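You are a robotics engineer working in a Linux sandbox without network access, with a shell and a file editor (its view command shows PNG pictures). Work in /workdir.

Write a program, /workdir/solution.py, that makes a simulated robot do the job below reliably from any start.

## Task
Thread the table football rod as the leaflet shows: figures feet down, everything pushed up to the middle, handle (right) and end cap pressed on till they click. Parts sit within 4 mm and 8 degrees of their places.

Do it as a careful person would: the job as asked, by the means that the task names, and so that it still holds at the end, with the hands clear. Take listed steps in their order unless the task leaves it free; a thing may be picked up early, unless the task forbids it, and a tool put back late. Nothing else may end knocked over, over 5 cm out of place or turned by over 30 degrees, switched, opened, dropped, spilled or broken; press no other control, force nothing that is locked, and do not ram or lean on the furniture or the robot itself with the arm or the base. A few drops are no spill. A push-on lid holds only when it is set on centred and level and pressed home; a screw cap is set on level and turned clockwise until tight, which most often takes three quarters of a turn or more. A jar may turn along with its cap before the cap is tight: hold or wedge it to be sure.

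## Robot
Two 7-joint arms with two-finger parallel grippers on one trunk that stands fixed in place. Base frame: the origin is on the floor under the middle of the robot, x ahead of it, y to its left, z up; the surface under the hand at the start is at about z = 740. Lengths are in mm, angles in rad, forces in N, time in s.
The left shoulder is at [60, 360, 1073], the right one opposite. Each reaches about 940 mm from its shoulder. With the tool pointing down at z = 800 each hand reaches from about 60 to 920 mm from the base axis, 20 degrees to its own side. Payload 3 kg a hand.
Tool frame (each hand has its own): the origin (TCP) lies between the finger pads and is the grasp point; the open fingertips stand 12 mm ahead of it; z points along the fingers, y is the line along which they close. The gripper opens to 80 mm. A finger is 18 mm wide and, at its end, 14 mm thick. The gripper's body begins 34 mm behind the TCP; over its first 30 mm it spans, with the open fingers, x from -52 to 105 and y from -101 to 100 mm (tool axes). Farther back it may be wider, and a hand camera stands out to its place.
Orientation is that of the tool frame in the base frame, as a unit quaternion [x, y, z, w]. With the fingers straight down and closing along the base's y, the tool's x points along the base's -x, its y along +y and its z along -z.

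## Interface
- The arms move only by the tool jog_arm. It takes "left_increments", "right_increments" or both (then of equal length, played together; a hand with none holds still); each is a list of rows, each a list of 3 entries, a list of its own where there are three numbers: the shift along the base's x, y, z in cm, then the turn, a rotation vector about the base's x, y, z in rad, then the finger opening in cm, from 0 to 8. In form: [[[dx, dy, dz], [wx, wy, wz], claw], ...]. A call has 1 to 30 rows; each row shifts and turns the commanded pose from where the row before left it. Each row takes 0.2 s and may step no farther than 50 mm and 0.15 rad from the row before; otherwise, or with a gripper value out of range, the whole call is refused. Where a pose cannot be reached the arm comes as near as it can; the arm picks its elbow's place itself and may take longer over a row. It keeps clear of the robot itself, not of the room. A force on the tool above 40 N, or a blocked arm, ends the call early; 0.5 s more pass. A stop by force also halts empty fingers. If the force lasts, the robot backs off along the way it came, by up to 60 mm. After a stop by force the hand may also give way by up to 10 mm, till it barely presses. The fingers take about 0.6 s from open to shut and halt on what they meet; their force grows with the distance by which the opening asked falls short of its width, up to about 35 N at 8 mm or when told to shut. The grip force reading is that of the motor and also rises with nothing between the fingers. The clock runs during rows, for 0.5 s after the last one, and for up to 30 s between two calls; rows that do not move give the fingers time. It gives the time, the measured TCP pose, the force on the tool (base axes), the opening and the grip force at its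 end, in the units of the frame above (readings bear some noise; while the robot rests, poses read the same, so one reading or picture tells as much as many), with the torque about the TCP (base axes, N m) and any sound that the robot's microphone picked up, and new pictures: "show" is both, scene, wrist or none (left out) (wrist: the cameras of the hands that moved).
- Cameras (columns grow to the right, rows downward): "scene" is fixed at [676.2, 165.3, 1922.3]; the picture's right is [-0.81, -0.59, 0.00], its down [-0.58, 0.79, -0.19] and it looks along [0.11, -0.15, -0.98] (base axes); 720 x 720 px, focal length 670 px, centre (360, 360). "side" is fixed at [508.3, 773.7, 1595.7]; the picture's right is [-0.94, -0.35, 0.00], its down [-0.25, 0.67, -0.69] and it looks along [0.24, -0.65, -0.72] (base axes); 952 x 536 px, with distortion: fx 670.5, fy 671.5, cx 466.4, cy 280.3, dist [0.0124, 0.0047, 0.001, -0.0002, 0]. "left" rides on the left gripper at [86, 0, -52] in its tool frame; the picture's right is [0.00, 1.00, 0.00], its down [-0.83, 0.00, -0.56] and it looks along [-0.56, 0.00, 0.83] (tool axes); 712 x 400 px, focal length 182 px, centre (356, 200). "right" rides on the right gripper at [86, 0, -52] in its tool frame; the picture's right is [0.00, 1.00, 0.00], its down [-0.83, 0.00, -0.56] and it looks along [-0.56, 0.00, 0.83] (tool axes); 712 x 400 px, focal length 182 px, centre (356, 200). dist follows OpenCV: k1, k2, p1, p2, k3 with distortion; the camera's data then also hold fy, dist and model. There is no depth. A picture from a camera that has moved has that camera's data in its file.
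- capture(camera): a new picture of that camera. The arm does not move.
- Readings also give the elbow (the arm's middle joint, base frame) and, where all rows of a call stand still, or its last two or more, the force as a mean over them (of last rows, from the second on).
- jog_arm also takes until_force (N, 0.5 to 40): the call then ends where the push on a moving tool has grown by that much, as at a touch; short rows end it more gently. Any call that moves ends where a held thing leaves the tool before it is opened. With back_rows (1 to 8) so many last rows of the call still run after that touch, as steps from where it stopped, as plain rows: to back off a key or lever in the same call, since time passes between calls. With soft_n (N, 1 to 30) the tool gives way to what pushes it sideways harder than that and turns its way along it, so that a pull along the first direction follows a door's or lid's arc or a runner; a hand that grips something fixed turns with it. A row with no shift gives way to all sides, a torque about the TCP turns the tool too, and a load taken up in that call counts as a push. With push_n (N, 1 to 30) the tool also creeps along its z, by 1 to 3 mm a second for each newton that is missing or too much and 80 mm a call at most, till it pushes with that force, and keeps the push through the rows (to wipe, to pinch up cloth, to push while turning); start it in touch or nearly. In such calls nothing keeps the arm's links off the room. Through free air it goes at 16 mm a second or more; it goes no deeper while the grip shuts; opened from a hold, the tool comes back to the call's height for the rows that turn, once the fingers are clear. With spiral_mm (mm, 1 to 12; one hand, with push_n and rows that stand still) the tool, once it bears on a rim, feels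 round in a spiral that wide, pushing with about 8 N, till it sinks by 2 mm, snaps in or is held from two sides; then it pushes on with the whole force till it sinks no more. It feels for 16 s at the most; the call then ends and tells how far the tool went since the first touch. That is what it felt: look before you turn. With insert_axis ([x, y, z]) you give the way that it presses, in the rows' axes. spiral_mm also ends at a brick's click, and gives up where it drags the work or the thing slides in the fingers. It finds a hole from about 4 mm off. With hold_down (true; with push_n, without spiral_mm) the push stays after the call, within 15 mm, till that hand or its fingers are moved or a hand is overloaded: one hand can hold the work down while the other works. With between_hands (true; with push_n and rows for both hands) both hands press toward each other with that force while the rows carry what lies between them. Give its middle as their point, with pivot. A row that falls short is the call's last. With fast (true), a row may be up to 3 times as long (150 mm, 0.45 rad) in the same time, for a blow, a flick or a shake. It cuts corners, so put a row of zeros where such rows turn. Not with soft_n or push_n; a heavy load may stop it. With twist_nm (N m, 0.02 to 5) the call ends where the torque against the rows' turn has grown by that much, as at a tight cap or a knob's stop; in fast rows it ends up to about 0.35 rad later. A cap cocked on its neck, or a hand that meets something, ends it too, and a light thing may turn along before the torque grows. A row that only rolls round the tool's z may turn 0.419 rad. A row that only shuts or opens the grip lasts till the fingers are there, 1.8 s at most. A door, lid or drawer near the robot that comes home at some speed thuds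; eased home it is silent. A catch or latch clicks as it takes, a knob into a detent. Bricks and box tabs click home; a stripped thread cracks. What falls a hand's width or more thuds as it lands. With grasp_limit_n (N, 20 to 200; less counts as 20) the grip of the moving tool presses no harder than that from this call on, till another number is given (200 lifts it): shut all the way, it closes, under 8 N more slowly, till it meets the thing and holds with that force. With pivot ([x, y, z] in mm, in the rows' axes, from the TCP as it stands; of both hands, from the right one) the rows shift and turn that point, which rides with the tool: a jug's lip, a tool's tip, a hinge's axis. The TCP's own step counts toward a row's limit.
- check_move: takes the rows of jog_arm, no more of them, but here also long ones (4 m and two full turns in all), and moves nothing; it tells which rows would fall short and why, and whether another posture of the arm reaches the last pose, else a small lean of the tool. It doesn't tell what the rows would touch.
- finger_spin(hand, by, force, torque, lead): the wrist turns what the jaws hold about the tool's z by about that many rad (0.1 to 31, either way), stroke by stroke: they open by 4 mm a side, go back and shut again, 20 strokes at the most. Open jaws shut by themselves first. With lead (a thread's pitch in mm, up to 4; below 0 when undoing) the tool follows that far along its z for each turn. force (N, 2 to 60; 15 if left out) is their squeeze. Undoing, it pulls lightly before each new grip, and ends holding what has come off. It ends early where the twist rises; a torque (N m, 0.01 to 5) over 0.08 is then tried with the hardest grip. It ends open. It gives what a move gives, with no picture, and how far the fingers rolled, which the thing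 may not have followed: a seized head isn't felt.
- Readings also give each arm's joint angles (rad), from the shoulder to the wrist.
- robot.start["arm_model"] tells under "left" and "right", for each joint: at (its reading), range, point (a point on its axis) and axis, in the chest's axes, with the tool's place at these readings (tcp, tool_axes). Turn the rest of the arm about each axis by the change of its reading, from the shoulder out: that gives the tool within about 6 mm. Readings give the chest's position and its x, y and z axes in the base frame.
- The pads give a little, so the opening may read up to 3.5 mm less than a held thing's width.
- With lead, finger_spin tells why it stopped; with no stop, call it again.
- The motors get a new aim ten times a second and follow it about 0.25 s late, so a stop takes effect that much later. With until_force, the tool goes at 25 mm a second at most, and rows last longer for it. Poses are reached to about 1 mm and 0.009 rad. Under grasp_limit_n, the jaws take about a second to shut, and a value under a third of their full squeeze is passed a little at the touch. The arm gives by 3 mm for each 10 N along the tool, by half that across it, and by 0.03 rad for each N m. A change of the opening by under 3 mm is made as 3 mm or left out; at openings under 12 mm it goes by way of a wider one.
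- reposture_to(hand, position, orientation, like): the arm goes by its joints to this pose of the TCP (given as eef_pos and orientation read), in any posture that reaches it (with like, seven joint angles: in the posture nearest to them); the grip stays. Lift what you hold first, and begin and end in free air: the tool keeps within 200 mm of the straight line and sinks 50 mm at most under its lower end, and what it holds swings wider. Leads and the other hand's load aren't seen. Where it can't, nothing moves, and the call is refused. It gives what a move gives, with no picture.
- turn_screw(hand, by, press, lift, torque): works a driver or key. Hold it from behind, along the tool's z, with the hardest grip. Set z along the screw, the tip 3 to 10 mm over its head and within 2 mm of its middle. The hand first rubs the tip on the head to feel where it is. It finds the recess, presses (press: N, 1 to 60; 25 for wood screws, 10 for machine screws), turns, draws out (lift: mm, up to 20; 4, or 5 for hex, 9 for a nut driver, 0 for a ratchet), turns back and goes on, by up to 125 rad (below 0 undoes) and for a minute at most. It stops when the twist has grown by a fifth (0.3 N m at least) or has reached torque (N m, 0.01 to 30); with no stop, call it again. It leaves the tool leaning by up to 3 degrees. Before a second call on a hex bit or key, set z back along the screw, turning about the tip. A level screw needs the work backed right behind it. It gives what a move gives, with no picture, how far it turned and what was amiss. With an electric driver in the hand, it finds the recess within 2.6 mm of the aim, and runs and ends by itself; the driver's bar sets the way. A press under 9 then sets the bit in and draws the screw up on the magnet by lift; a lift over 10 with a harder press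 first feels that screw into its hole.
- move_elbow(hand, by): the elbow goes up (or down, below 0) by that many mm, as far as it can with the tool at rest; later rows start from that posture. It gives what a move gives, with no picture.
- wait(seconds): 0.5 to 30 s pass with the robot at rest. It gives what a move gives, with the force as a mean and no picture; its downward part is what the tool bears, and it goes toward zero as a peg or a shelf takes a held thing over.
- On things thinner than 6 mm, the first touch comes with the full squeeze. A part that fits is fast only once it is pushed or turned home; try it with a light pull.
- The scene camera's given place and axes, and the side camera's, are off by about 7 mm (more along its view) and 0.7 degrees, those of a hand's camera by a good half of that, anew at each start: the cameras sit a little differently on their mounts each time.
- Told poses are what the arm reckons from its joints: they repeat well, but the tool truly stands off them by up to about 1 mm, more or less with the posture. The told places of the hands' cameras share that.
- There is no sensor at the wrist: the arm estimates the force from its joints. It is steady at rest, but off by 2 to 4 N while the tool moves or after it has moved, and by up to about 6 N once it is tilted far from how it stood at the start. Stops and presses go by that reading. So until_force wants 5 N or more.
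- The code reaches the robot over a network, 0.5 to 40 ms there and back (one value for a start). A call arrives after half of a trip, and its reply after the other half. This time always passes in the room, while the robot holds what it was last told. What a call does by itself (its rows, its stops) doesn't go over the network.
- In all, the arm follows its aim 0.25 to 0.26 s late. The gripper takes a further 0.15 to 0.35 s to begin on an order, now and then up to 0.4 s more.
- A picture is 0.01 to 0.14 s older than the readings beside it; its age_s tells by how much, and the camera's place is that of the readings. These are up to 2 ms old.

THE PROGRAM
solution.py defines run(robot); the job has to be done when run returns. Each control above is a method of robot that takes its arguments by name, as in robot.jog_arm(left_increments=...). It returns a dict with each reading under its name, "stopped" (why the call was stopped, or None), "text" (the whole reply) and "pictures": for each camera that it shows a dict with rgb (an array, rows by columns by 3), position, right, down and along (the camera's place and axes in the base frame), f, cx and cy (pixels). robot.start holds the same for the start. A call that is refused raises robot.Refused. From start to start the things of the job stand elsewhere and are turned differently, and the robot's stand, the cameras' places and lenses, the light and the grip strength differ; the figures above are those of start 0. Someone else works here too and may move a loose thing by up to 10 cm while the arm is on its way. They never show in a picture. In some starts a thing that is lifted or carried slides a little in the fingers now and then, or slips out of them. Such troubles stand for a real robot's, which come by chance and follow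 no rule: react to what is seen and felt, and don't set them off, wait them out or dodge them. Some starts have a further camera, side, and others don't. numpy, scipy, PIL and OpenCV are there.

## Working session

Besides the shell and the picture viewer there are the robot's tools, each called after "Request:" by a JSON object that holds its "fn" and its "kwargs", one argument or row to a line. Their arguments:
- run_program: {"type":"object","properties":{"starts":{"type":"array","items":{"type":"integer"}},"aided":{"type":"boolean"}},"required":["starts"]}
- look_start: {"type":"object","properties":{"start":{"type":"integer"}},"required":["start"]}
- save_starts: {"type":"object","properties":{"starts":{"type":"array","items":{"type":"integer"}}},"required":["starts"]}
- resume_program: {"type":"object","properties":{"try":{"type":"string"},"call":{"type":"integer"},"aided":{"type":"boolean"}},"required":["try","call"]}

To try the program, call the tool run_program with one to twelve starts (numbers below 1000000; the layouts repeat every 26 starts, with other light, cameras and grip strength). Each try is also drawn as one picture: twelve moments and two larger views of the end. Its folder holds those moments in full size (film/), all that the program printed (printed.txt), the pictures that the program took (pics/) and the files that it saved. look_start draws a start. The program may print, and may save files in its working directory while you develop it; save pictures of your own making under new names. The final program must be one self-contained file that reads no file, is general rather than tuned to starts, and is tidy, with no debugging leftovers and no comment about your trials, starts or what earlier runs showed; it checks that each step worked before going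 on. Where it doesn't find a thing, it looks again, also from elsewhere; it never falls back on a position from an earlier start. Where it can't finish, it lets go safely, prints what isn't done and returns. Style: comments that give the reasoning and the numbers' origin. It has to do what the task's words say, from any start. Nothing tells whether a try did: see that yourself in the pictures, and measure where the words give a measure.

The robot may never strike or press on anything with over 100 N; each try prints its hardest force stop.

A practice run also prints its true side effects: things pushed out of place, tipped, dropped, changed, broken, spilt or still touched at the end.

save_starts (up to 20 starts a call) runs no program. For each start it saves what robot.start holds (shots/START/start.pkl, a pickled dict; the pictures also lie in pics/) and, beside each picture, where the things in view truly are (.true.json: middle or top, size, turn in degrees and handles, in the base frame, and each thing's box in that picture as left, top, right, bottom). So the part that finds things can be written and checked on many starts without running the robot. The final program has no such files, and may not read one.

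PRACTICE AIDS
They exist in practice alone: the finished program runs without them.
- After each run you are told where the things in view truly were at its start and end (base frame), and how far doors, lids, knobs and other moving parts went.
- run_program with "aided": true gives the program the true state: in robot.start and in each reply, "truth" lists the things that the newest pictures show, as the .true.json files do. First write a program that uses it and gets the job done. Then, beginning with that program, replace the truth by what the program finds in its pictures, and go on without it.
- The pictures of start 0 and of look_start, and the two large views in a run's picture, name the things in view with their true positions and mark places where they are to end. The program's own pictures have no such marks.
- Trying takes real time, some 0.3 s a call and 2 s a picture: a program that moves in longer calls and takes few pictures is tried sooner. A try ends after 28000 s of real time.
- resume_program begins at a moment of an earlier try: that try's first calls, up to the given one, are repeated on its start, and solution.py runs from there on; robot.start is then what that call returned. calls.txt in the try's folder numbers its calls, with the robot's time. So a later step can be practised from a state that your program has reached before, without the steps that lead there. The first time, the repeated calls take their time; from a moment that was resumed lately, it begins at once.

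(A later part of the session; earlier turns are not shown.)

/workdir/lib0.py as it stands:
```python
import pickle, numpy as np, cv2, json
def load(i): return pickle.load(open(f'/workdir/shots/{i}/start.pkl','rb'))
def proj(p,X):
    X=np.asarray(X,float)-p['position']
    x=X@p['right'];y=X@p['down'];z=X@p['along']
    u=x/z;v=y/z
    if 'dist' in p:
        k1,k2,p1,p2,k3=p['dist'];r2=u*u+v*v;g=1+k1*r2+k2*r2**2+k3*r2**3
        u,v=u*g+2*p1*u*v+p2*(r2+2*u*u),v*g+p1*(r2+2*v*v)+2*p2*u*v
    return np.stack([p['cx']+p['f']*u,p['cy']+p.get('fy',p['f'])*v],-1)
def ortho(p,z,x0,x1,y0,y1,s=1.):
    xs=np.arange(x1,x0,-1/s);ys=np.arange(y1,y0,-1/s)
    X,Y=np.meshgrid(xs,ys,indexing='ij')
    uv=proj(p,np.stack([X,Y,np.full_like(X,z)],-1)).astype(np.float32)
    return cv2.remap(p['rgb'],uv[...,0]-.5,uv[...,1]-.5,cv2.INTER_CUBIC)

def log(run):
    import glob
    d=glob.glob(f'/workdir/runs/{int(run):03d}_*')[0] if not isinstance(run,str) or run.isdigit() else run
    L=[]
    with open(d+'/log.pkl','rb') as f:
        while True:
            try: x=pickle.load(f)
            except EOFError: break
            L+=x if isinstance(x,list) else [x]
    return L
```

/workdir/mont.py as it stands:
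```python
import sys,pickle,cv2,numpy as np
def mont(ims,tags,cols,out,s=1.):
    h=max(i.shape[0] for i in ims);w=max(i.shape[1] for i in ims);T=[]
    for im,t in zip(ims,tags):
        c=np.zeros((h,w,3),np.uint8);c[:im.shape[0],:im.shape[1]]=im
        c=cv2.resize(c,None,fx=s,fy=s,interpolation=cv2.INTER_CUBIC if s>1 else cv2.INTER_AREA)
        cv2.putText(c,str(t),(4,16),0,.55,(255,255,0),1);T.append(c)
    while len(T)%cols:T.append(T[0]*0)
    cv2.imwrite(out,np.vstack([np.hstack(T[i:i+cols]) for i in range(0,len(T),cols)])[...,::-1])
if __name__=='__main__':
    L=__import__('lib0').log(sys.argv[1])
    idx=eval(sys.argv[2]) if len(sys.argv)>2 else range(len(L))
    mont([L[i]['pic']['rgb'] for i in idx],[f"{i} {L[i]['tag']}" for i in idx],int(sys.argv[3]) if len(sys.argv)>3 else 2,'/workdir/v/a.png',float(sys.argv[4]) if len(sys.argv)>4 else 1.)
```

```bash
cd /workdir && for s in 100 102 106; do echo $s; grep -E "^held|^SLID" runs/016_start$s/printed.txt | cut -c1-60 | paste - - - ; done; python3 -c "
from lib0 import *
for s in (100,104,101):
    L=log(f'/workdir/runs/016_start{s}')
    print(s,[(l['tag'],l['truth'][10]['centre'][0],l['truth'][10]['tilt']) for l in L if l['hand']=='left' and len(l['truth'])==16][8:])
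print(L[0]['truth'][0])
"; sed -n 5,12p runs/016_start106/printed.txt | cut -c1-170; sed -n 20,30p runs/016_start106/calls.txt
```

```text
100
held 0 0 [0.  0.  0.5] -90.0 1 w 25.3	held 0 1 [ 1. -1.  1.] -90.0 11 w 20.5	held 0 2 [1.  0.  0.5] -90.0 1 w 25.3
held 0 3 [ 1.  -0.5  1. ] -90.0 1 w 30.0	held 0 4 [1. 0. 1.] -90.0 0 w 19.9	held 0 5 [ 1.  -0.5  0. ] -90.0 0 w 30.0
held 0 6 [1. 0. 0.] -90.0 0 w 26.4	held 0 7 [1. 0. 0.] -89.0 1 w 34.0	held 1 0 [ 1.  -1.  -0.5] -90.0 0 w 25.3
held 1 1 [ 2. -1. -1.] -90.0 0 w 20.3	held 1 2 [ 2.   0.  -0.5] -90.0 1 w 25.3	held 1 3 [ 1.  -0.5  0. ] -90.0 1 w 30.0
held 1 4 [ 2.  1. -1.] -90.0 0 w 19.9	SLID 1 5 [ 3.  -0.5 -1. ] -90.0 0 w 30.0	SLID 1 6 [ 3.  1. -2.] -90.0 0 w 26.4
held 1 7 [ 2.  0. -2.] -90.0 2 w 34.0		
102
held 0 0 [ 0.  -1.   0.5] -90.0 1 w 25.3	held 0 1 [ 2. -1.  0.] -90.0 18 w 20.5	held 0 2 [ 1.  -1.   0.5] -90.0 1 w 25.3
SLID 0 3 [ 1.  -1.5  3. ] -90.0 0 w 30.1	held 0 4 [ 2. -1.  0.] -90.0 0 w 20.0	held 0 5 [ 1.  -0.5  0. ] -90.0 4 w 30.4
held 0 6 [ 1. -1.  0.] -90.0 0 w 26.2	held 0 7 [1. 0. 0.] -89.0 1 w 34.1	held 1 0 [ 0.  -1.   0.5] -90.0 1 w 25.5
held 1 1 [ 0. -1. -1.] -90.0 0 w 20.7	held 1 2 [0.  0.  0.5] -90.0 0 w 25.5	held 1 3 [ 0.  -1.5 -1. ] -90.0 1 w 30.1
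held 1 4 [ 1.  0. -1.] -90.0 1 w 20.2	held 1 5 [ 1.  -0.5 -1. ] -90.0 1 w 30.4	held 1 6 [ 0.  1. -1.] -90.0 0 w 26.4
held 1 7 [ 1.  0. -1.] -89.0 0 w 34.1		
106
SLID 0 0 [-91.  273.  -80.5] 40.0 91 w 0.0	held 0 1 [ 1. -1.  0.] -90.0 19 w 20.8	held 0 2 [ 1.  -1.  -0.5] -90.0 2 w 25.6
held 0 3 [2.  0.5 0. ] -90.0 1 w 30.6	held 0 4 [2. 1. 0.] -89.0 1 w 20.3	held 0 5 [2.  0.5 0. ] -91.0 1 w 30.6
held 0 6 [2. 1. 0.] -90.0 4 w 26.2	held 0 7 [1. 1. 1.] -90.0 3 w 34.4	SLID 1 0 [-70.  -79.  -82.5] -114.0 90 w 0.0
held 1 1 [-1.  0. -1.] -90.0 1 w 20.6	held 1 2 [ 0.  -1.   0.5] -90.0 1 w 25.6	held 1 3 [ 0.  -1.5 -1. ] -90.0 0 w 30.6
held 1 4 [-1.  1.  0.] -90.0 5 w 20.3	held 1 5 [0.  0.5 0. ] -90.0 3 w 30.4	held 1 6 [ 0.  0. -1.] -90.0 0 w 25.9
held 1 7 [ 0.  0. -1.] -90.0 1 w 34.2		
100 [('hover 2', 684.0, 0), ('held 2', 822.0, 1), ('placed 2', 818.0, 5), ('hover 3', 818.0, 5), ('held 3', 818.0, 5), ('hover 4', 818.0, 5), ('held 4', 818.0, 5), ('hover 5', 818.0, 5), ('held 5', 818.0, 5), ('hover 6', 818.0, 5), ('held 6', 818.0, 5), ('hover 7', 818.0, 5), ('held 7', 818.0, 5), ('stuck', 818.0, 5), ('spiral', 818.0, 5), ('end', 818.0, 5)]
104 [('hover 2', 675.0, 0), ('held 2', 821.0, 1), ('placed 2', 818.0, 5), ('hover 3', 818.0, 5), ('held 3', 818.0, 5), ('hover 4', 818.0, 5), ('held 4', 818.0, 5), ('hover 5', 818.0, 5), ('held 5', 818.0, 5), ('hover 6', 818.0, 5), ('held 6', 818.0, 5), ('hover 7', 818.0, 5), ('held 7', 818.0, 5), ('stuck', 818.0, 5), ('spiral', 818.0, 5), ('placed 7', 818.0, 5), ('hover 8', 818.0, 5), ('held 8', 818.0, 5), ('pressed', 818.0, 5), ('placed 8', 818.0, 5), ('empty', 818.0, 5), ('back', 818.0, 5), ('end', 818.0, 5)]
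101 [('hover 2', 683.0, 0), ('held 2', 821.0, 1), ('placed 2', 820.0, 0), ('hover 3', 820.0, 0), ('held 3', 820.0, 0), ('hover 4', 820.0, 0), ('held 4', 820.0, 0), ('hover 5', 820.0, 0), ('held 5', 820.0, 0), ('hover 6', 820.0, 0), ('held 6', 820.0, 0), ('hover 7', 820.0, 0), ('held 7', 820.0, 0), ('placed 7', 820.0, 0), ('hover 8', 820.0, 0), ('held 8', 820.0, 0), ('pressed', 820.0, 0), ('placed 8', 820.0, 0), ('empty', 820.0, 0), ('back', 820.0, 0), ('end', 820.0, 0)]
{'name': 'football figure', 'centre': [700.0, 46.0, 800.0], 'size': [24.0, 26.0, 104.0], 'yaw': -92.0, 'tilt': 0, 'foot_top_z': [748.0, 852.0]}
top t=25.0 c=[ 820.  -300.   873.7] p=[ 821.4 -301.2  873.7] f=[-1.8 -1.3  1.6] tq=[ 13. -14. -12.] w=0.0 gf=18.3 ['stopped in row 9 (right hand): the force on the tool c
grip t=36.9 c=[682. -11. 824.] p=[683.2 -11.6 823.4] f=[ 0.6 -2.3  0.8] tq=[ 21.   8. -19.] w=25.6 gf=22.6 []
 t=39.1 c=[683.  -12.  935.1] p=[683.  -12.  935.1] f=[ 0.9 -2.3 -0.8] tq=[16. 19. -8.] w=0.0 gf=16.0 ['stopped in row 3 (right hand): the held thing left the tool; the c
SLID 0 0 [-91.  273.  -80.5] 40.0 91 w 0.0
LOST 0 0
grip t=56.9 c=[606.2 -22.5 766.5] p=[606.9 -21.8 766.2] f=[ 2.1 -1.9  0.8] tq=[ 14.  20. -12.] w=20.8 gf=23.2 []
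held 0 1 [ 1. -1.  0.] -90.0 19 w 20.8
thread t=65.9 c=[ 817.4 -323.   862.2] p=[ 818.1 -323.2  861. ] f=[-2.2 -4.5 -4. ] tq=[50.  9.  7.] w=20.8 gf=23.4 []
20 30.9 s jog_arm
21 32.6 s jog_arm
22 32.6 s capture
23 33.6 s jog_arm
24 35.3 s jog_arm
25 36.9 s jog_arm
26 37.8 s jog_arm
27 39.1 s jog_arm
28 42.2 s jog_arm
29 44.7 s jog_arm
30 44.8 s capture
```

```bash
cd /workdir && python3 -c "
from lib0 import *
from mont import mont
L=log('/workdir/runs/016_start106');I=[i for i,l in enumerate(L) if l['tag'] in('lost',)]
print(I,[L[i]['pic']['rgb'].shape for i in I])
ims=[L[i]['pic']['rgb'] if L[i]['pic']['rgb'].shape[1]==712 else ortho(L[i]['pic'],748,540,900,-500+600*(L[i]['hand']=='left'),100+500*(L[i]['hand']=='left'),1.1) for i in I]
mont(ims,I,2,'v/a.png',1)"
```

```text
[6, 7, 38, 39] [(720, 720, 3), (400, 712, 3), (720, 720, 3), (400, 712, 3)]
```

View /workdir/v/a.png

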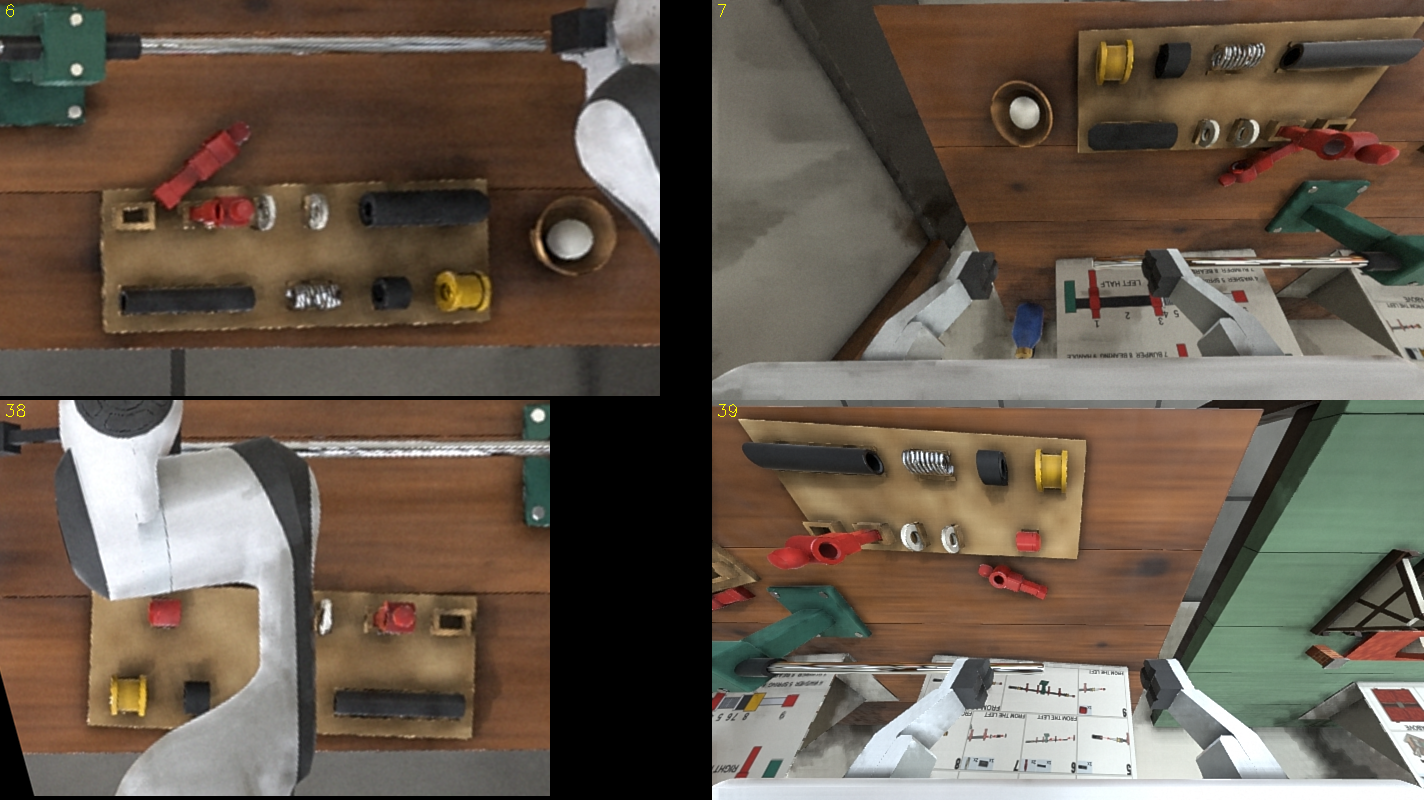

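```bash
cd /workdir && python3 -c "
from lib0 import *
from mont import mont
ims=[];T=[]
for s in (100,101,106):
    L=log(f'/workdir/runs/016_start{s}')
    for h in ('right','left'):
      for tag in ('over','rod'):
        l=[l for l in L if l['tag']==tag and l['hand']==h][0]
        ims.append(l['pic']['rgb'][235:345,226:486] if tag=='over' else l['pic']['rgb'][235:345,296:416]);T.append(f'{s}{h}')
ims=[np.hstack(ims[i:i+2]) for i in range(0,len(ims),2)]
mont(ims,T[::2],2,'v/a.png',2.1)"
```

```text
(no output)
```

View /workdir/v/a.png

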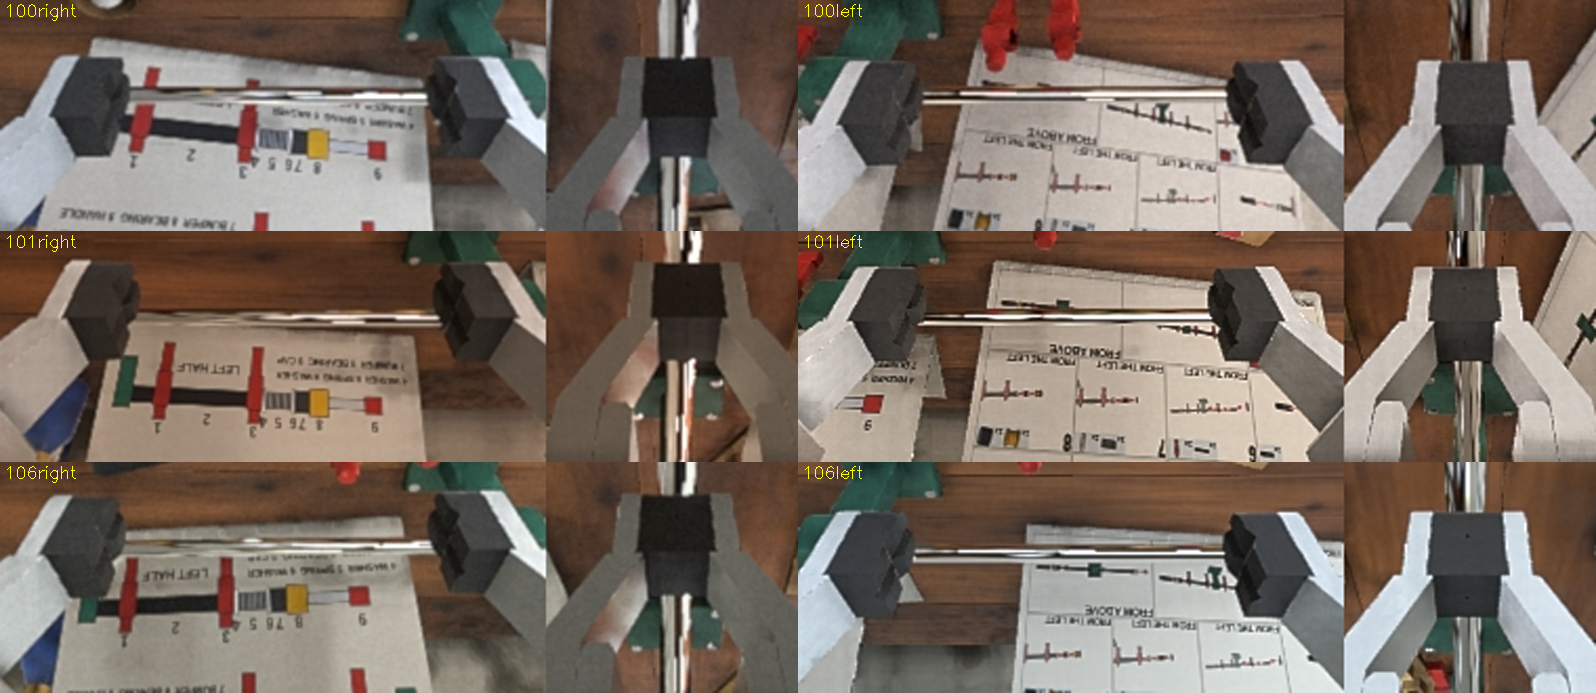

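```bash
cd /workdir && mkdir -p dev && cat > dev/pad.py <<'EOF'
import sys;sys.path.insert(0,'/workdir')
from lib0 import *
from scipy.optimize import minimize
from scipy.ndimage import map_coordinates, gaussian_filter
np.set_printoptions(precision=1,suppress=True,linewidth=200)
def toolcam(l):
    p=l['pic'];A=np.array([p['right'],p['down'],p['along']])@l['R'];pos=l['R'].T@(np.array(p['position'])-l['p']);return pos,A
def edges(w,G):
    hx,t,zb,zt=G
    P=[];Q=[]
    for s in(-1,1):
        y=s*(w/2+t)
        for a,b in(((hx,y,zt),(hx,y,zb)),((hx,y,zb),(-hx,y,zb))):
            for u in np.linspace(.12,.88,12):
                x=np.array(a)*(1-u)+np.array(b)*u
                P.append(x-[0,s*.7,0]);Q.append(x+[0,s*.7,0])
    return np.array(P),np.array(Q)
def score(l,g,d,G,cache={}):
    pos,A=toolcam(l);P,Q=edges(l['w'],G);p=l['pic']
    def S(X):
        c=(X[None]-pos-np.atleast_2d(d)[:,None])@A.T;u=p['cx']+p['f']*c[...,0]/c[...,2]-.5;v=p['cy']+p['f']*c[...,1]/c[...,2]-.5
        return map_coordinates(g,[v,u],order=1)
    return np.clip(S(Q)-S(P),-.2,1.2).mean(1)
def cal(l,G):
    g=gaussian_filter(np.log(l['pic']['rgb'].astype(float).mean(2)+20),.6)
    r=np.arange(-7,7.1,1);D=np.stack(np.meshgrid(r,r,r),-1).reshape(-1,3);d=D[score(l,g,D,G).argmax()]
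    for st in(.4,.1):
        r=np.arange(-4,4.1)*st;D=d+np.stack(np.meshgrid(r,r,r),-1).reshape(-1,3);s=score(l,g,D,G);d=D[s.argmax()]
    return d,s.max()
if __name__=='__main__':
    G=(9,10,-10,12);M=[]
    for s in range(100,108):
        L=log(f'/workdir/runs/016_start{s}')
        for h in('right','left'):
            o=[cal([l for l in L if l['hand']==h and l['tag']==t][0],G) for t in('over','over2','hover 1','hover 7')]
            print(s,h,*[f'{d}{c:.2f}' for d,c in o]);M.append([d for d,c in o])
    print(np.mean(M,0),np.std(M,0)[0]);print(toolcam(L[0]))
EOF
python3 dev/pad.py
```

```text
100 right [ 3.  -1.8 -3.6]0.64 [ 2.9 -1.9 -3.7]0.65 [ 4.5 -1.9 -4.8]0.47 [ 4.3 -1.6 -4.1]0.55
100 left [ 2.6 -3.  -2.5]0.72 [ 2.5 -3.  -2.4]0.69 [ 1.2 -1.7 -3.3]0.68 [ 0.4 -1.6 -2.5]0.71
101 right [-1.6 -4.  -7.8]0.69 [-1.3 -4.  -8.1]0.69 [-6.4 -6.1 -5.5]0.36 [-0.4 -4.2 -8.5]0.51
101 left [-2.2 -4.2 -6.9]0.44 [-4.7 -6.  -4.9]0.43 [ 2.5  0.  -5.4]0.46 [ 2.2 -0.2 -5.1]0.46
102 right [ 4.  -1.6 -5.8]0.44 [-3.  -5.9 -8.8]0.46 [ 4.6 -1.1 -8. ]0.39 [ 4.4 -1.1 -7.8]0.38
102 left [-1.1 -0.4 -3.3]0.71 [ 6.4  4.2 -7.2]0.54 [-0.2 -3.1 -4. ]0.68 [-0.5 -3.2 -3.5]0.68
103 right [ 0.9  0.8 -4. ]0.70 [ 0.6  0.8 -4. ]0.68 [ 1.5  1.1 -5.2]0.52 [ 1.4  0.8 -4.9]0.52
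103 left [ 3.6 -0.1 -6.2]0.44 [ 3.5  0.  -6.6]0.43 [ 7.2 -0.9 -3.7]0.47 [-1.   3.1 -5.2]0.42
104 right [ 4.9  0.8 -6.2]0.72 [ 4.9  0.7 -6.2]0.74 [ 6.3  1.2 -7.5]0.57 [ 5.8  0.7 -6.6]0.54
104 left [ 2.6  2.8 -2.4]0.63 [ 3.   2.7 -2.6]0.62 [ 0.5  2.  -3.9]0.62 [ 0.4  2.  -3.1]0.64
105 right [-0.4 -0.1 -8.5]0.42 [-0.7 -0.4 -8.7]0.41 [-0.6  0.3 -4. ]0.29 [-0.6  0.  -9. ]0.33
105 left [ 5.3  0.7 -4.7]0.75 [ 4.9  0.6 -4.5]0.73 [ 4.7 -0.6 -6. ]0.68 [ 4.8 -0.8 -5.3]0.76
106 right [-3.8 -1.  -5.8]0.63 [-3.8 -1.3 -5.7]0.64 [-2.3 -1.2 -7. ]0.56 [-2.8 -1.2 -6.6]0.55
106 left [-0.8 -0.7 -2.7]0.72 [-0.6 -0.4 -2.6]0.73 [-2.4 -0.5 -3.7]0.68 [-2.3 -0.4 -3.2]0.72
107 right [-4.3  5.9 -7.1]0.74 [-3.9  6.2 -7.2]0.72 [-2.   6.  -8.9]0.52 [-3.8  5.8 -8.3]0.59
107 left [-8.6 -6.  -6. ]0.33 [-2.1 -1.4 -7. ]0.34 [ 0.9 -0.1 -5.6]0.38 [ 0.5  0.2 -4.2]0.39
[[ 0.3 -0.7 -5.2]
 [ 0.5 -0.6 -5.6]
 [ 1.2 -0.4 -5.4]
 [ 0.8 -0.1 -5.5]] [3.7 2.8 1.9]
(array([ 87. ,  -0.2, -52.2]), array([[-0. ,  1. ,  0. ],
       [-0.8, -0. , -0.6],
       [-0.6, -0. ,  0.8]]))
```

```bash
cd /workdir && python3 -c "
from lib0 import *
from mont import mont
ims=[];T=[]
for s,h in ((103,'right'),(107,'left')):
    L=log(f'/workdir/runs/016_start{s}')
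    for tag,x0 in (('over',226),('over2',406),('hover 1',280),('rod',320)):
        l=[l for l in L if l['tag']==tag and l['hand']==h][0]
        ims.append((255*(l['pic']['rgb'][245:335,x0:x0+80]/255.)**.7).astype('uint8'));T.append(f'{s}{h} {l[\"w\"]}')
mont(ims,T,4,'v/a.png',5)"
```

```text
(no output)
```

View /workdir/v/a.png

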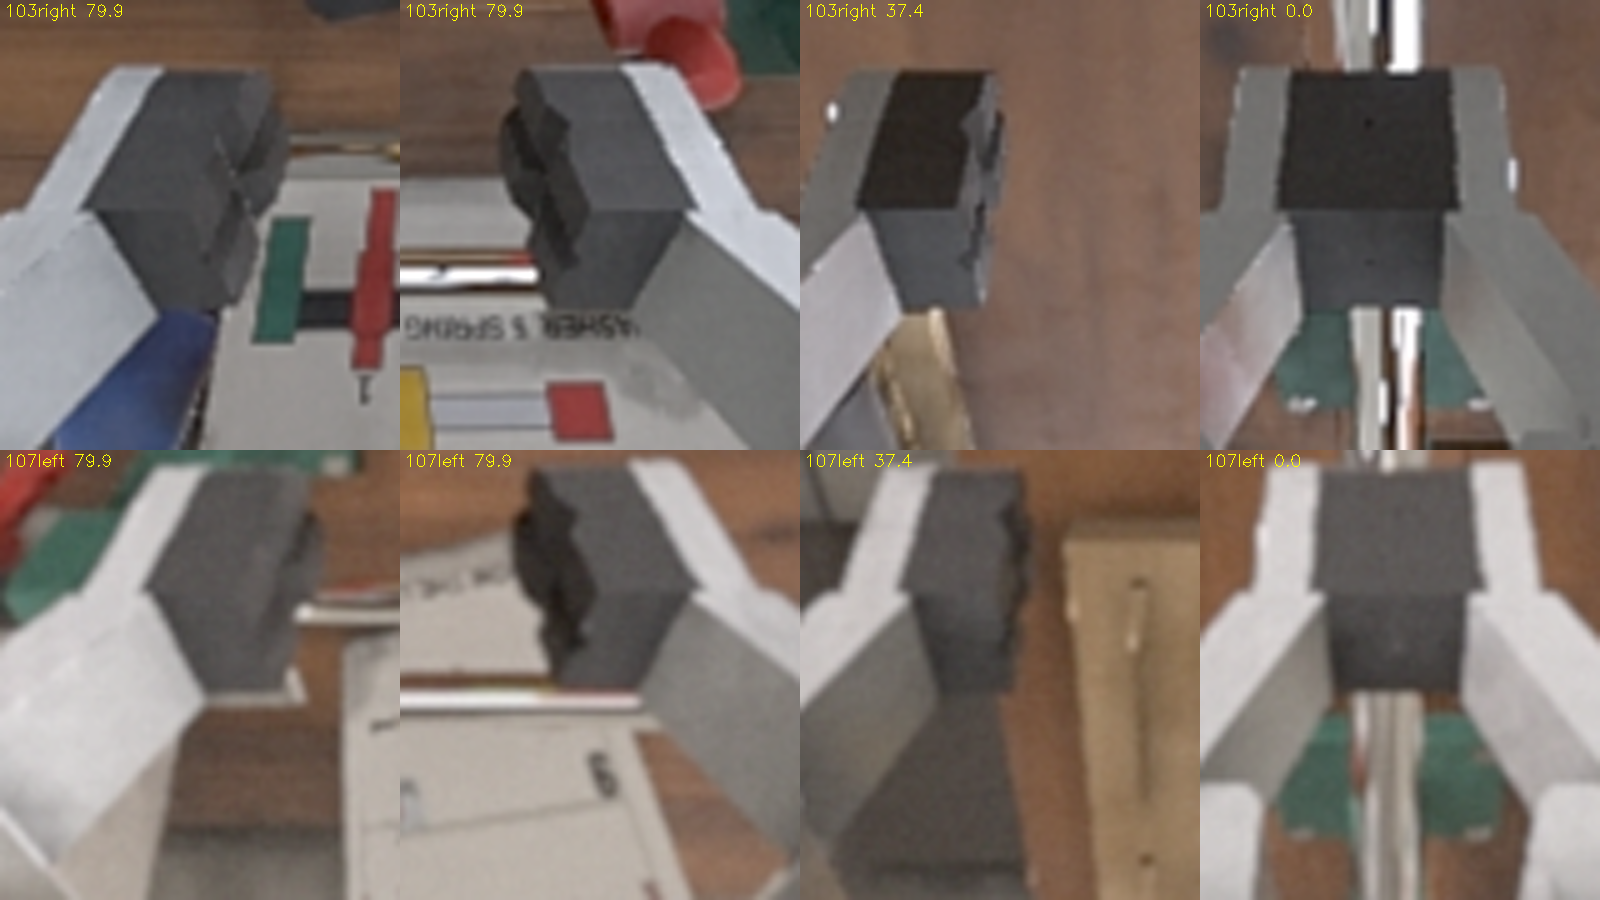

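```bash
cd /workdir && cat > dev/pad2.py <<'EOF'
from pad import *
Ls={s:log(f'/workdir/runs/016_start{s}') for s in range(100,108)}
for G in ((9,8.5,-12,12),(9,8,-13,12),(9,8.5,-14,12)):
    M=[];C=[]
    for s,L in Ls.items():
        for h in('right','left'):
            o=[cal([l for l in L if l['hand']==h and l['tag']==t][0],G) for t in('over','over2','hover 1','hover 7','rod')]
            if G[2]==-13: print(s,h,*[f'{d}{c:.2f}' for d,c in o])
            M.append([d for d,c in o]);C.append([c for d,c in o])
    M=np.array(M);print(G,np.mean(C,0).round(2)*100,np.median(M[:,0],0),np.median(M-M[:,:1],0).ravel())
EOF
cd dev && python3 pad2.py
```

```text
(9, 8.5, -12, 12) [59. 57. 51. 52. 47.] [-2.9 -0.8 -5.9] [ 0.   0.   0.   0.   0.   0.1 -0.7  0.2  0.  -0.6  0.1  0.1  5.3  0.2  3.8]
100 right [-0.2 -1.7 -4.8]0.61 [-0.3 -1.8 -4.8]0.60 [-1.2 -1.9 -4.3]0.44 [-0.4 -1.5 -4.5]0.50 [ 2.1 -1.9  1. ]0.38
100 left [-0.5 -3.  -3.7]0.67 [-0.6 -3.  -3.6]0.63 [-4.5 -1.6 -3.2]0.63 [-4.1 -1.6 -3.1]0.66 [ 0.9 -2.  -8.3]0.58
101 right [-4.7 -3.8 -0.1]0.39 [-4.4 -3.7 -1. ]0.39 [-5.  -3.9 -8.8]0.47 [-4.5 -4.  -8.6]0.48 [-2.3 -3.7 -4. ]0.42
101 left [-5.8 -4.5 -7.6]0.41 [-7.9 -6.  -5.8]0.40 [-3.  -0.1 -2.7]0.46 [-2.5 -0.3 -2.5]0.45 [ 0.  -0.6 -5.9]0.49
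102 right [ 0.9 -1.5 -7.3]0.44 [ 0.9 -1.5 -7.2]0.41 [-1.1 -0.9 -4. ]0.37 [-0.2 -1.  -4.6]0.35 [ 0.7 -0.6 -4.7]0.48
102 left [-4.  -0.4 -4.5]0.66 [-3.8 -0.5 -4. ]0.64 [-5.4 -3.  -3.9]0.64 [-4.8 -3.1 -4. ]0.64 [-2.6 -3.2 -8.8]0.57
103 right [-2.2  0.8 -5.1]0.67 [-2.6  0.7 -5.1]0.62 [-3.7  1.1 -5. ]0.48 [-3.   0.7 -5.2]0.47 [ 8.6  0.  -6.6]0.38
103 left [ 0.3  0.  -7.3]0.38 [ 0.2  0.1 -2.1]0.38 [ 1.3 -0.8 -2.6]0.47 [-5.2  3.  -5.6]0.40 [ 3.3 -0.6 -3.7]0.49
104 right [ 1.5  0.7 -7.3]0.67 [ 1.6  0.6 -7.2]0.69 [ 0.5  1.1 -7. ]0.52 [ 1.   0.7 -6.9]0.49 [ 3.2  0.8 -1.1]0.41
104 left [-0.4  2.6 -3.6]0.58 [-0.1  2.5 -3.8]0.57 [-4.9  1.7 -3.8]0.59 [-4.1  1.8 -3.6]0.60 [-1.9  1.8  3.7]0.53
105 right [-3.5 -0.2 -6.9]0.42 [-3.9 -0.4 -6.8]0.38 [-6.   0.3 -3.2]0.33 [-5.1  0.1 -5. ]0.31 [-3.6  0.3 -6.4]0.43
105 left [ 2.1  0.7 -5.9]0.69 [ 1.7  0.6 -5.7]0.67 [-0.6 -0.7 -5.6]0.63 [ 0.1 -0.8 -5.7]0.71 [ 1.2 -0.9  0.5]0.55
106 right [-6.7 -1.  -6.9]0.59 [-6.7 -1.2 -6.9]0.62 [-7.4 -1.1 -6.6]0.51 [-6.8 -1.2 -6.9]0.50 [-4.4 -1.4 -1.3]0.40
106 left [-3.9 -0.7 -4. ]0.67 [-3.6 -0.4 -3.8]0.67 [-7.5 -0.5 -3.5]0.63 [-6.7 -0.4 -3.7]0.66 [-6.1 -0.7  4.6]0.52
107 right [-7.3  5.6 -8.2]0.70 [-6.8  5.9 -1. ]0.38 [-8.1  5.6 -8.3]0.52 [-7.   5.5 -8.5]0.49 [-6.1  6.  -2.3]0.43
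107 left [-4.9 -1.6 -4.5]0.32 [-5.2 -1.3 -3. ]0.32 [-4.5  0.1 -2.5]0.37 [-3.9  0.3 -4.1]0.38 [-1.1  0.2 -5.5]0.42
(9, 8, -13, 12) [55. 52. 50. 51. 47.] [-2.8 -0.6 -5.5] [ 0.   0.   0.  -0.  -0.1  0.1 -1.2  0.1  0.5 -0.8  0.1  0.3  1.6  0.1  3.1]
(9, 8.5, -14, 12) [53. 51. 48. 46. 45.] [-3.  -0.8 -6.5] [ 0.   0.   0.   0.   0.   0.1 -0.8  0.2  0.2 -0.5  0.1  0.3  4.7  0.1  4.2]
```

```bash
cd /workdir && python3 -c "
from lib0 import *
from mont import mont
ims=[];T=[]
for s,h in ((103,'right'),(107,'left'),(105,'right'),(102,'left')):
    L=log(f'/workdir/runs/016_start{s}')
    for i in (0,1,3,4,6,8):
        l=[l for l in L if l['tag']==f'hover {i}' and l['hand']==h][0]
        ims.append(l['pic']['rgb'][60:300,266:446]);T.append(f'{s}{h[0]} {i}')
mont(ims,T,6,'v/a.png',1.4)"
```

```text
(no output)
```

View /workdir/v/a.png

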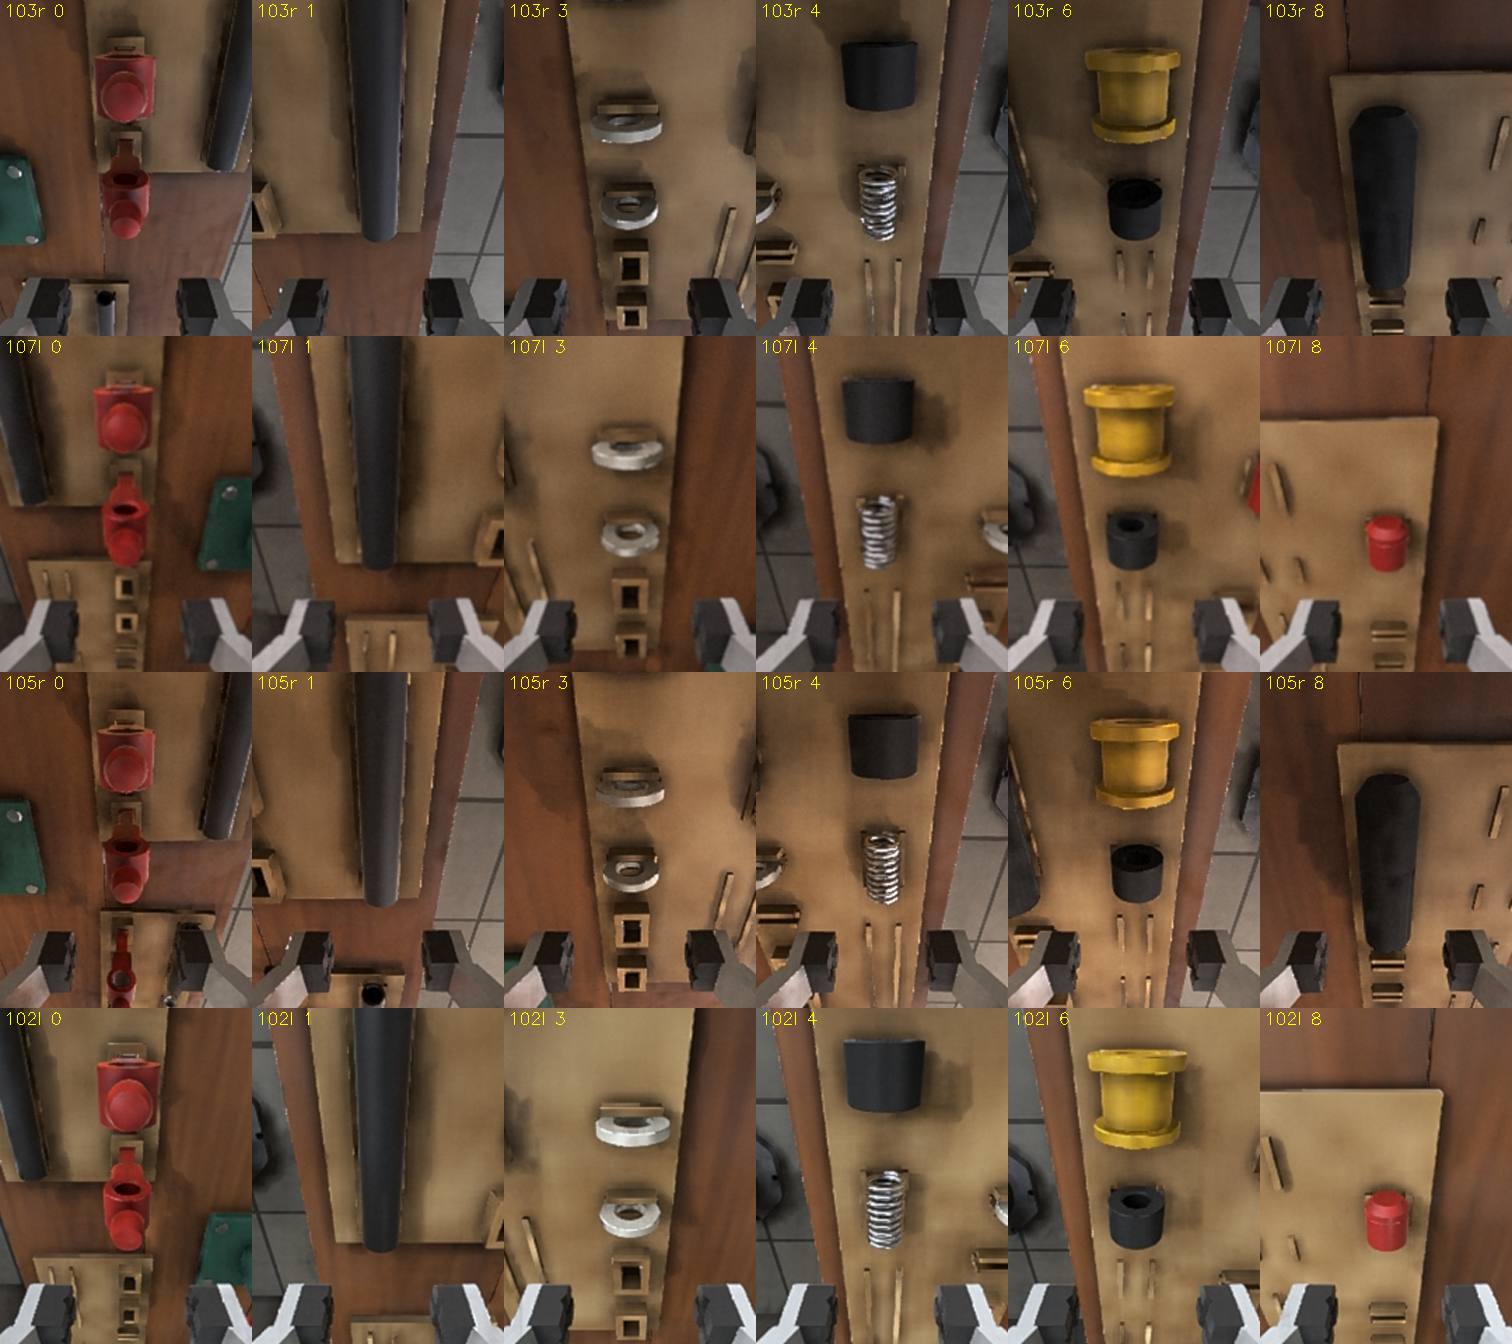

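```bash
cd /workdir/dev && cat > col.py <<'EOF'
import sys;sys.path.insert(0,'/workdir')
from lib0 import *
np.set_printoptions(precision=2,suppress=True,linewidth=200)
def feats(rgb):
    g=np.log(cv2.GaussianBlur(rgb.astype(np.float32),(0,0),.7)+6)
    return np.dstack([g[...,0]-g[...,1],g[...,1]-g[...,2],g[...,1]])
def frame(t,k):
    P=np.array([x['centre'] for x in t[8*k:8*k+8]])
    ax=(P[5]-P[0])+(P[7]-P[1]);ax[2]=0;ax/=np.linalg.norm(ax);n=np.array([-ax[1],ax[0],0])*(1 if k==0 else -1);o=P[0]*[1,1,0]
    return o,ax,n
rng=np.random.default_rng(0);Z=np.array([0,0,1.])
S={};col={'board':(255,200,0),'table':(120,60,0),'red':(255,0,0),'yellow':(0,160,0),'black':(0,0,0),'washer':(0,0,255),'spring':(255,0,255),'green':(0,200,200),'finger':(128,128,128)}
for run in ['/workdir/runs/016_start%d'%s for s in range(100,108)]+['13']:
    L=log(run)
    for l in L:
        if l['tag'] not in('over2','board'): continue
        k=l['hand']=='left';t=l['truth'];o,s,n=frame(t,k);F=feats(l['pic']['rgb']);P=np.array([x['centre'] for x in t[8*k:8*k+8]])
        u=lambda a,b,N=60:rng.uniform(a,b,(N,1))
        j=lambda r,N=30:rng.uniform(-r,r,(N,3))
        pts={'board':o+u(-15,310)*s+u(-50,-35)*n+748*Z,'table':np.r_[o+u(0,310)*s+u(-128,-115)*n+740*Z,o+u(130,300)*s+u(55,80)*n+740*Z],'red':np.r_[P[0]+j(3)+5*Z,P[2]+j(3)+5*Z],'yellow':P[7]+j(5),'black':np.r_[P[1]+j(3)+u(-40,40,30)*s,P[6]+j(4)],'washer':np.r_[P[3]+j(1)+12*Z,P[5]+j(1)+12*Z],'spring':P[4]+j(3)+u(-12,12,30)*s,'green':np.array([820,80,800])+j(8)}
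        V={}
        for c,X in pts.items():
            uv=proj(l['pic'],X).astype(int);ok=(uv[:,0]>=0)&(uv[:,0]<712)&(uv[:,1]>=0)&(uv[:,1]<255);V[c]=F[uv[ok,1],uv[ok,0]]
        V['finger']=F[385:398:4,200:500:20].reshape(-1,3)
        for c in V: S.setdefault(c,[]).append((V[c],np.median(V['table'],0),np.median(V['board'],0),np.median(V['finger'],0)))
        if l['tag']=='over2': print(run[-3:],int(k),*[np.median(V[c],0) for c in('table','board','finger','black')])
ims=[]
for ref in(0,1,3):
  for ax in(1,2):
    im=np.full((420,520,3),255,np.uint8)
    for c in S:
        for e in S[c]:
            r=np.zeros(3) if ref==0 else e[ref]-np.mean([x[ref] for x in S[c]],0)
            for v in e[0]-r: cv2.circle(im,(int(160+v[0]*220),int(370-v[1]*200) if ax==1 else int(420-(v[2]-2.3)*120)),1,col[c],-1)
    cv2.line(im,(160,0),(160,420),(0,0,0));cv2.line(im,(270,0),(270,420),(200,200,200));cv2.line(im,(0,370),(520,370),(200,200,200));cv2.line(im,(0,270),(520,270),(200,200,200));ims.append(im)
from mont import mont
mont([ims[i] for i in(0,2,4,1,3,5)],['raw','table','body']*2,3,'/workdir/v/a.png')
EOF
python3 col.py
```

```text
100 0 [0.33 0.25 4.16] [0.2  0.3  4.64] [-0.01 -0.04  5.33] [-0.01 -0.06  4.15]
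100 1 [0.41 0.33 4.37] [0.26 0.35 4.48] [0.06 0.   5.14] [ 0.05 -0.02  3.78]
101 0 [0.48 0.4  4.  ] [0.35 0.45 4.5 ] [0.11 0.08 5.22] [0.12 0.09 3.93]
101 1 [0.43 0.37 4.37] [0.29 0.4  4.66] [0.06 0.04 5.36] [0.07 0.03 4.09]
102 0 [0.39 0.33 4.21] [0.25 0.38 4.73] [0.03 0.03 5.37] [0.04 0.03 4.11]
102 1 [0.36 0.31 4.34] [0.22 0.36 4.62] [-0.02 -0.02  5.3 ] [-0.01 -0.03  4.01]
103 0 [0.34 0.22 3.99] [0.22 0.31 4.46] [-0.   -0.04  5.11] [ 0.   -0.07  3.88]
103 1 [0.36 0.29 4.16] [0.22 0.33 4.48] [-0.01 -0.03  5.15] [ 0.   -0.04  3.81]
104 0 [0.43 0.38 4.06] [0.3  0.42 4.43] [0.07 0.06 5.3 ] [0.09 0.05 4.03]
104 1 [0.5  0.45 4.23] [0.34 0.45 4.46] [0.1  0.07 5.17] [0.11 0.06 3.91]
105 0 [0.44 0.36 4.21] [0.31 0.4  4.7 ] [0.08 0.05 5.39] [0.1  0.06 4.08]
105 1 [0.43 0.37 4.4 ] [0.29 0.43 4.69] [0.06 0.05 5.34] [0.06 0.04 4.  ]
106 0 [0.34 0.3  4.24] [0.22 0.38 4.79] [-0.01  0.01  5.36] [0.03 0.03 3.99]
106 1 [0.34 0.3  4.5 ] [0.18 0.34 4.78] [-0.04 -0.04  5.42] [-0.03 -0.03  4.13]
107 0 [0.41 0.35 3.9 ] [0.27 0.38 4.38] [0.04 0.03 5.18] [0.07 0.05 3.83]
107 1 [0.45 0.38 4.16] [0.29 0.39 4.48] [0.05 0.01 5.16] [0.07 0.02 3.64]
13 0 [0.39 0.33 3.81] [0.26 0.41 4.64] [0.03 0.04 4.95] [0.03 0.03 3.65]
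13 1 [0.42 0.41 3.88] [0.29 0.46 4.68] [0.04 0.06 4.94] [0.06 0.06 3.49]
```

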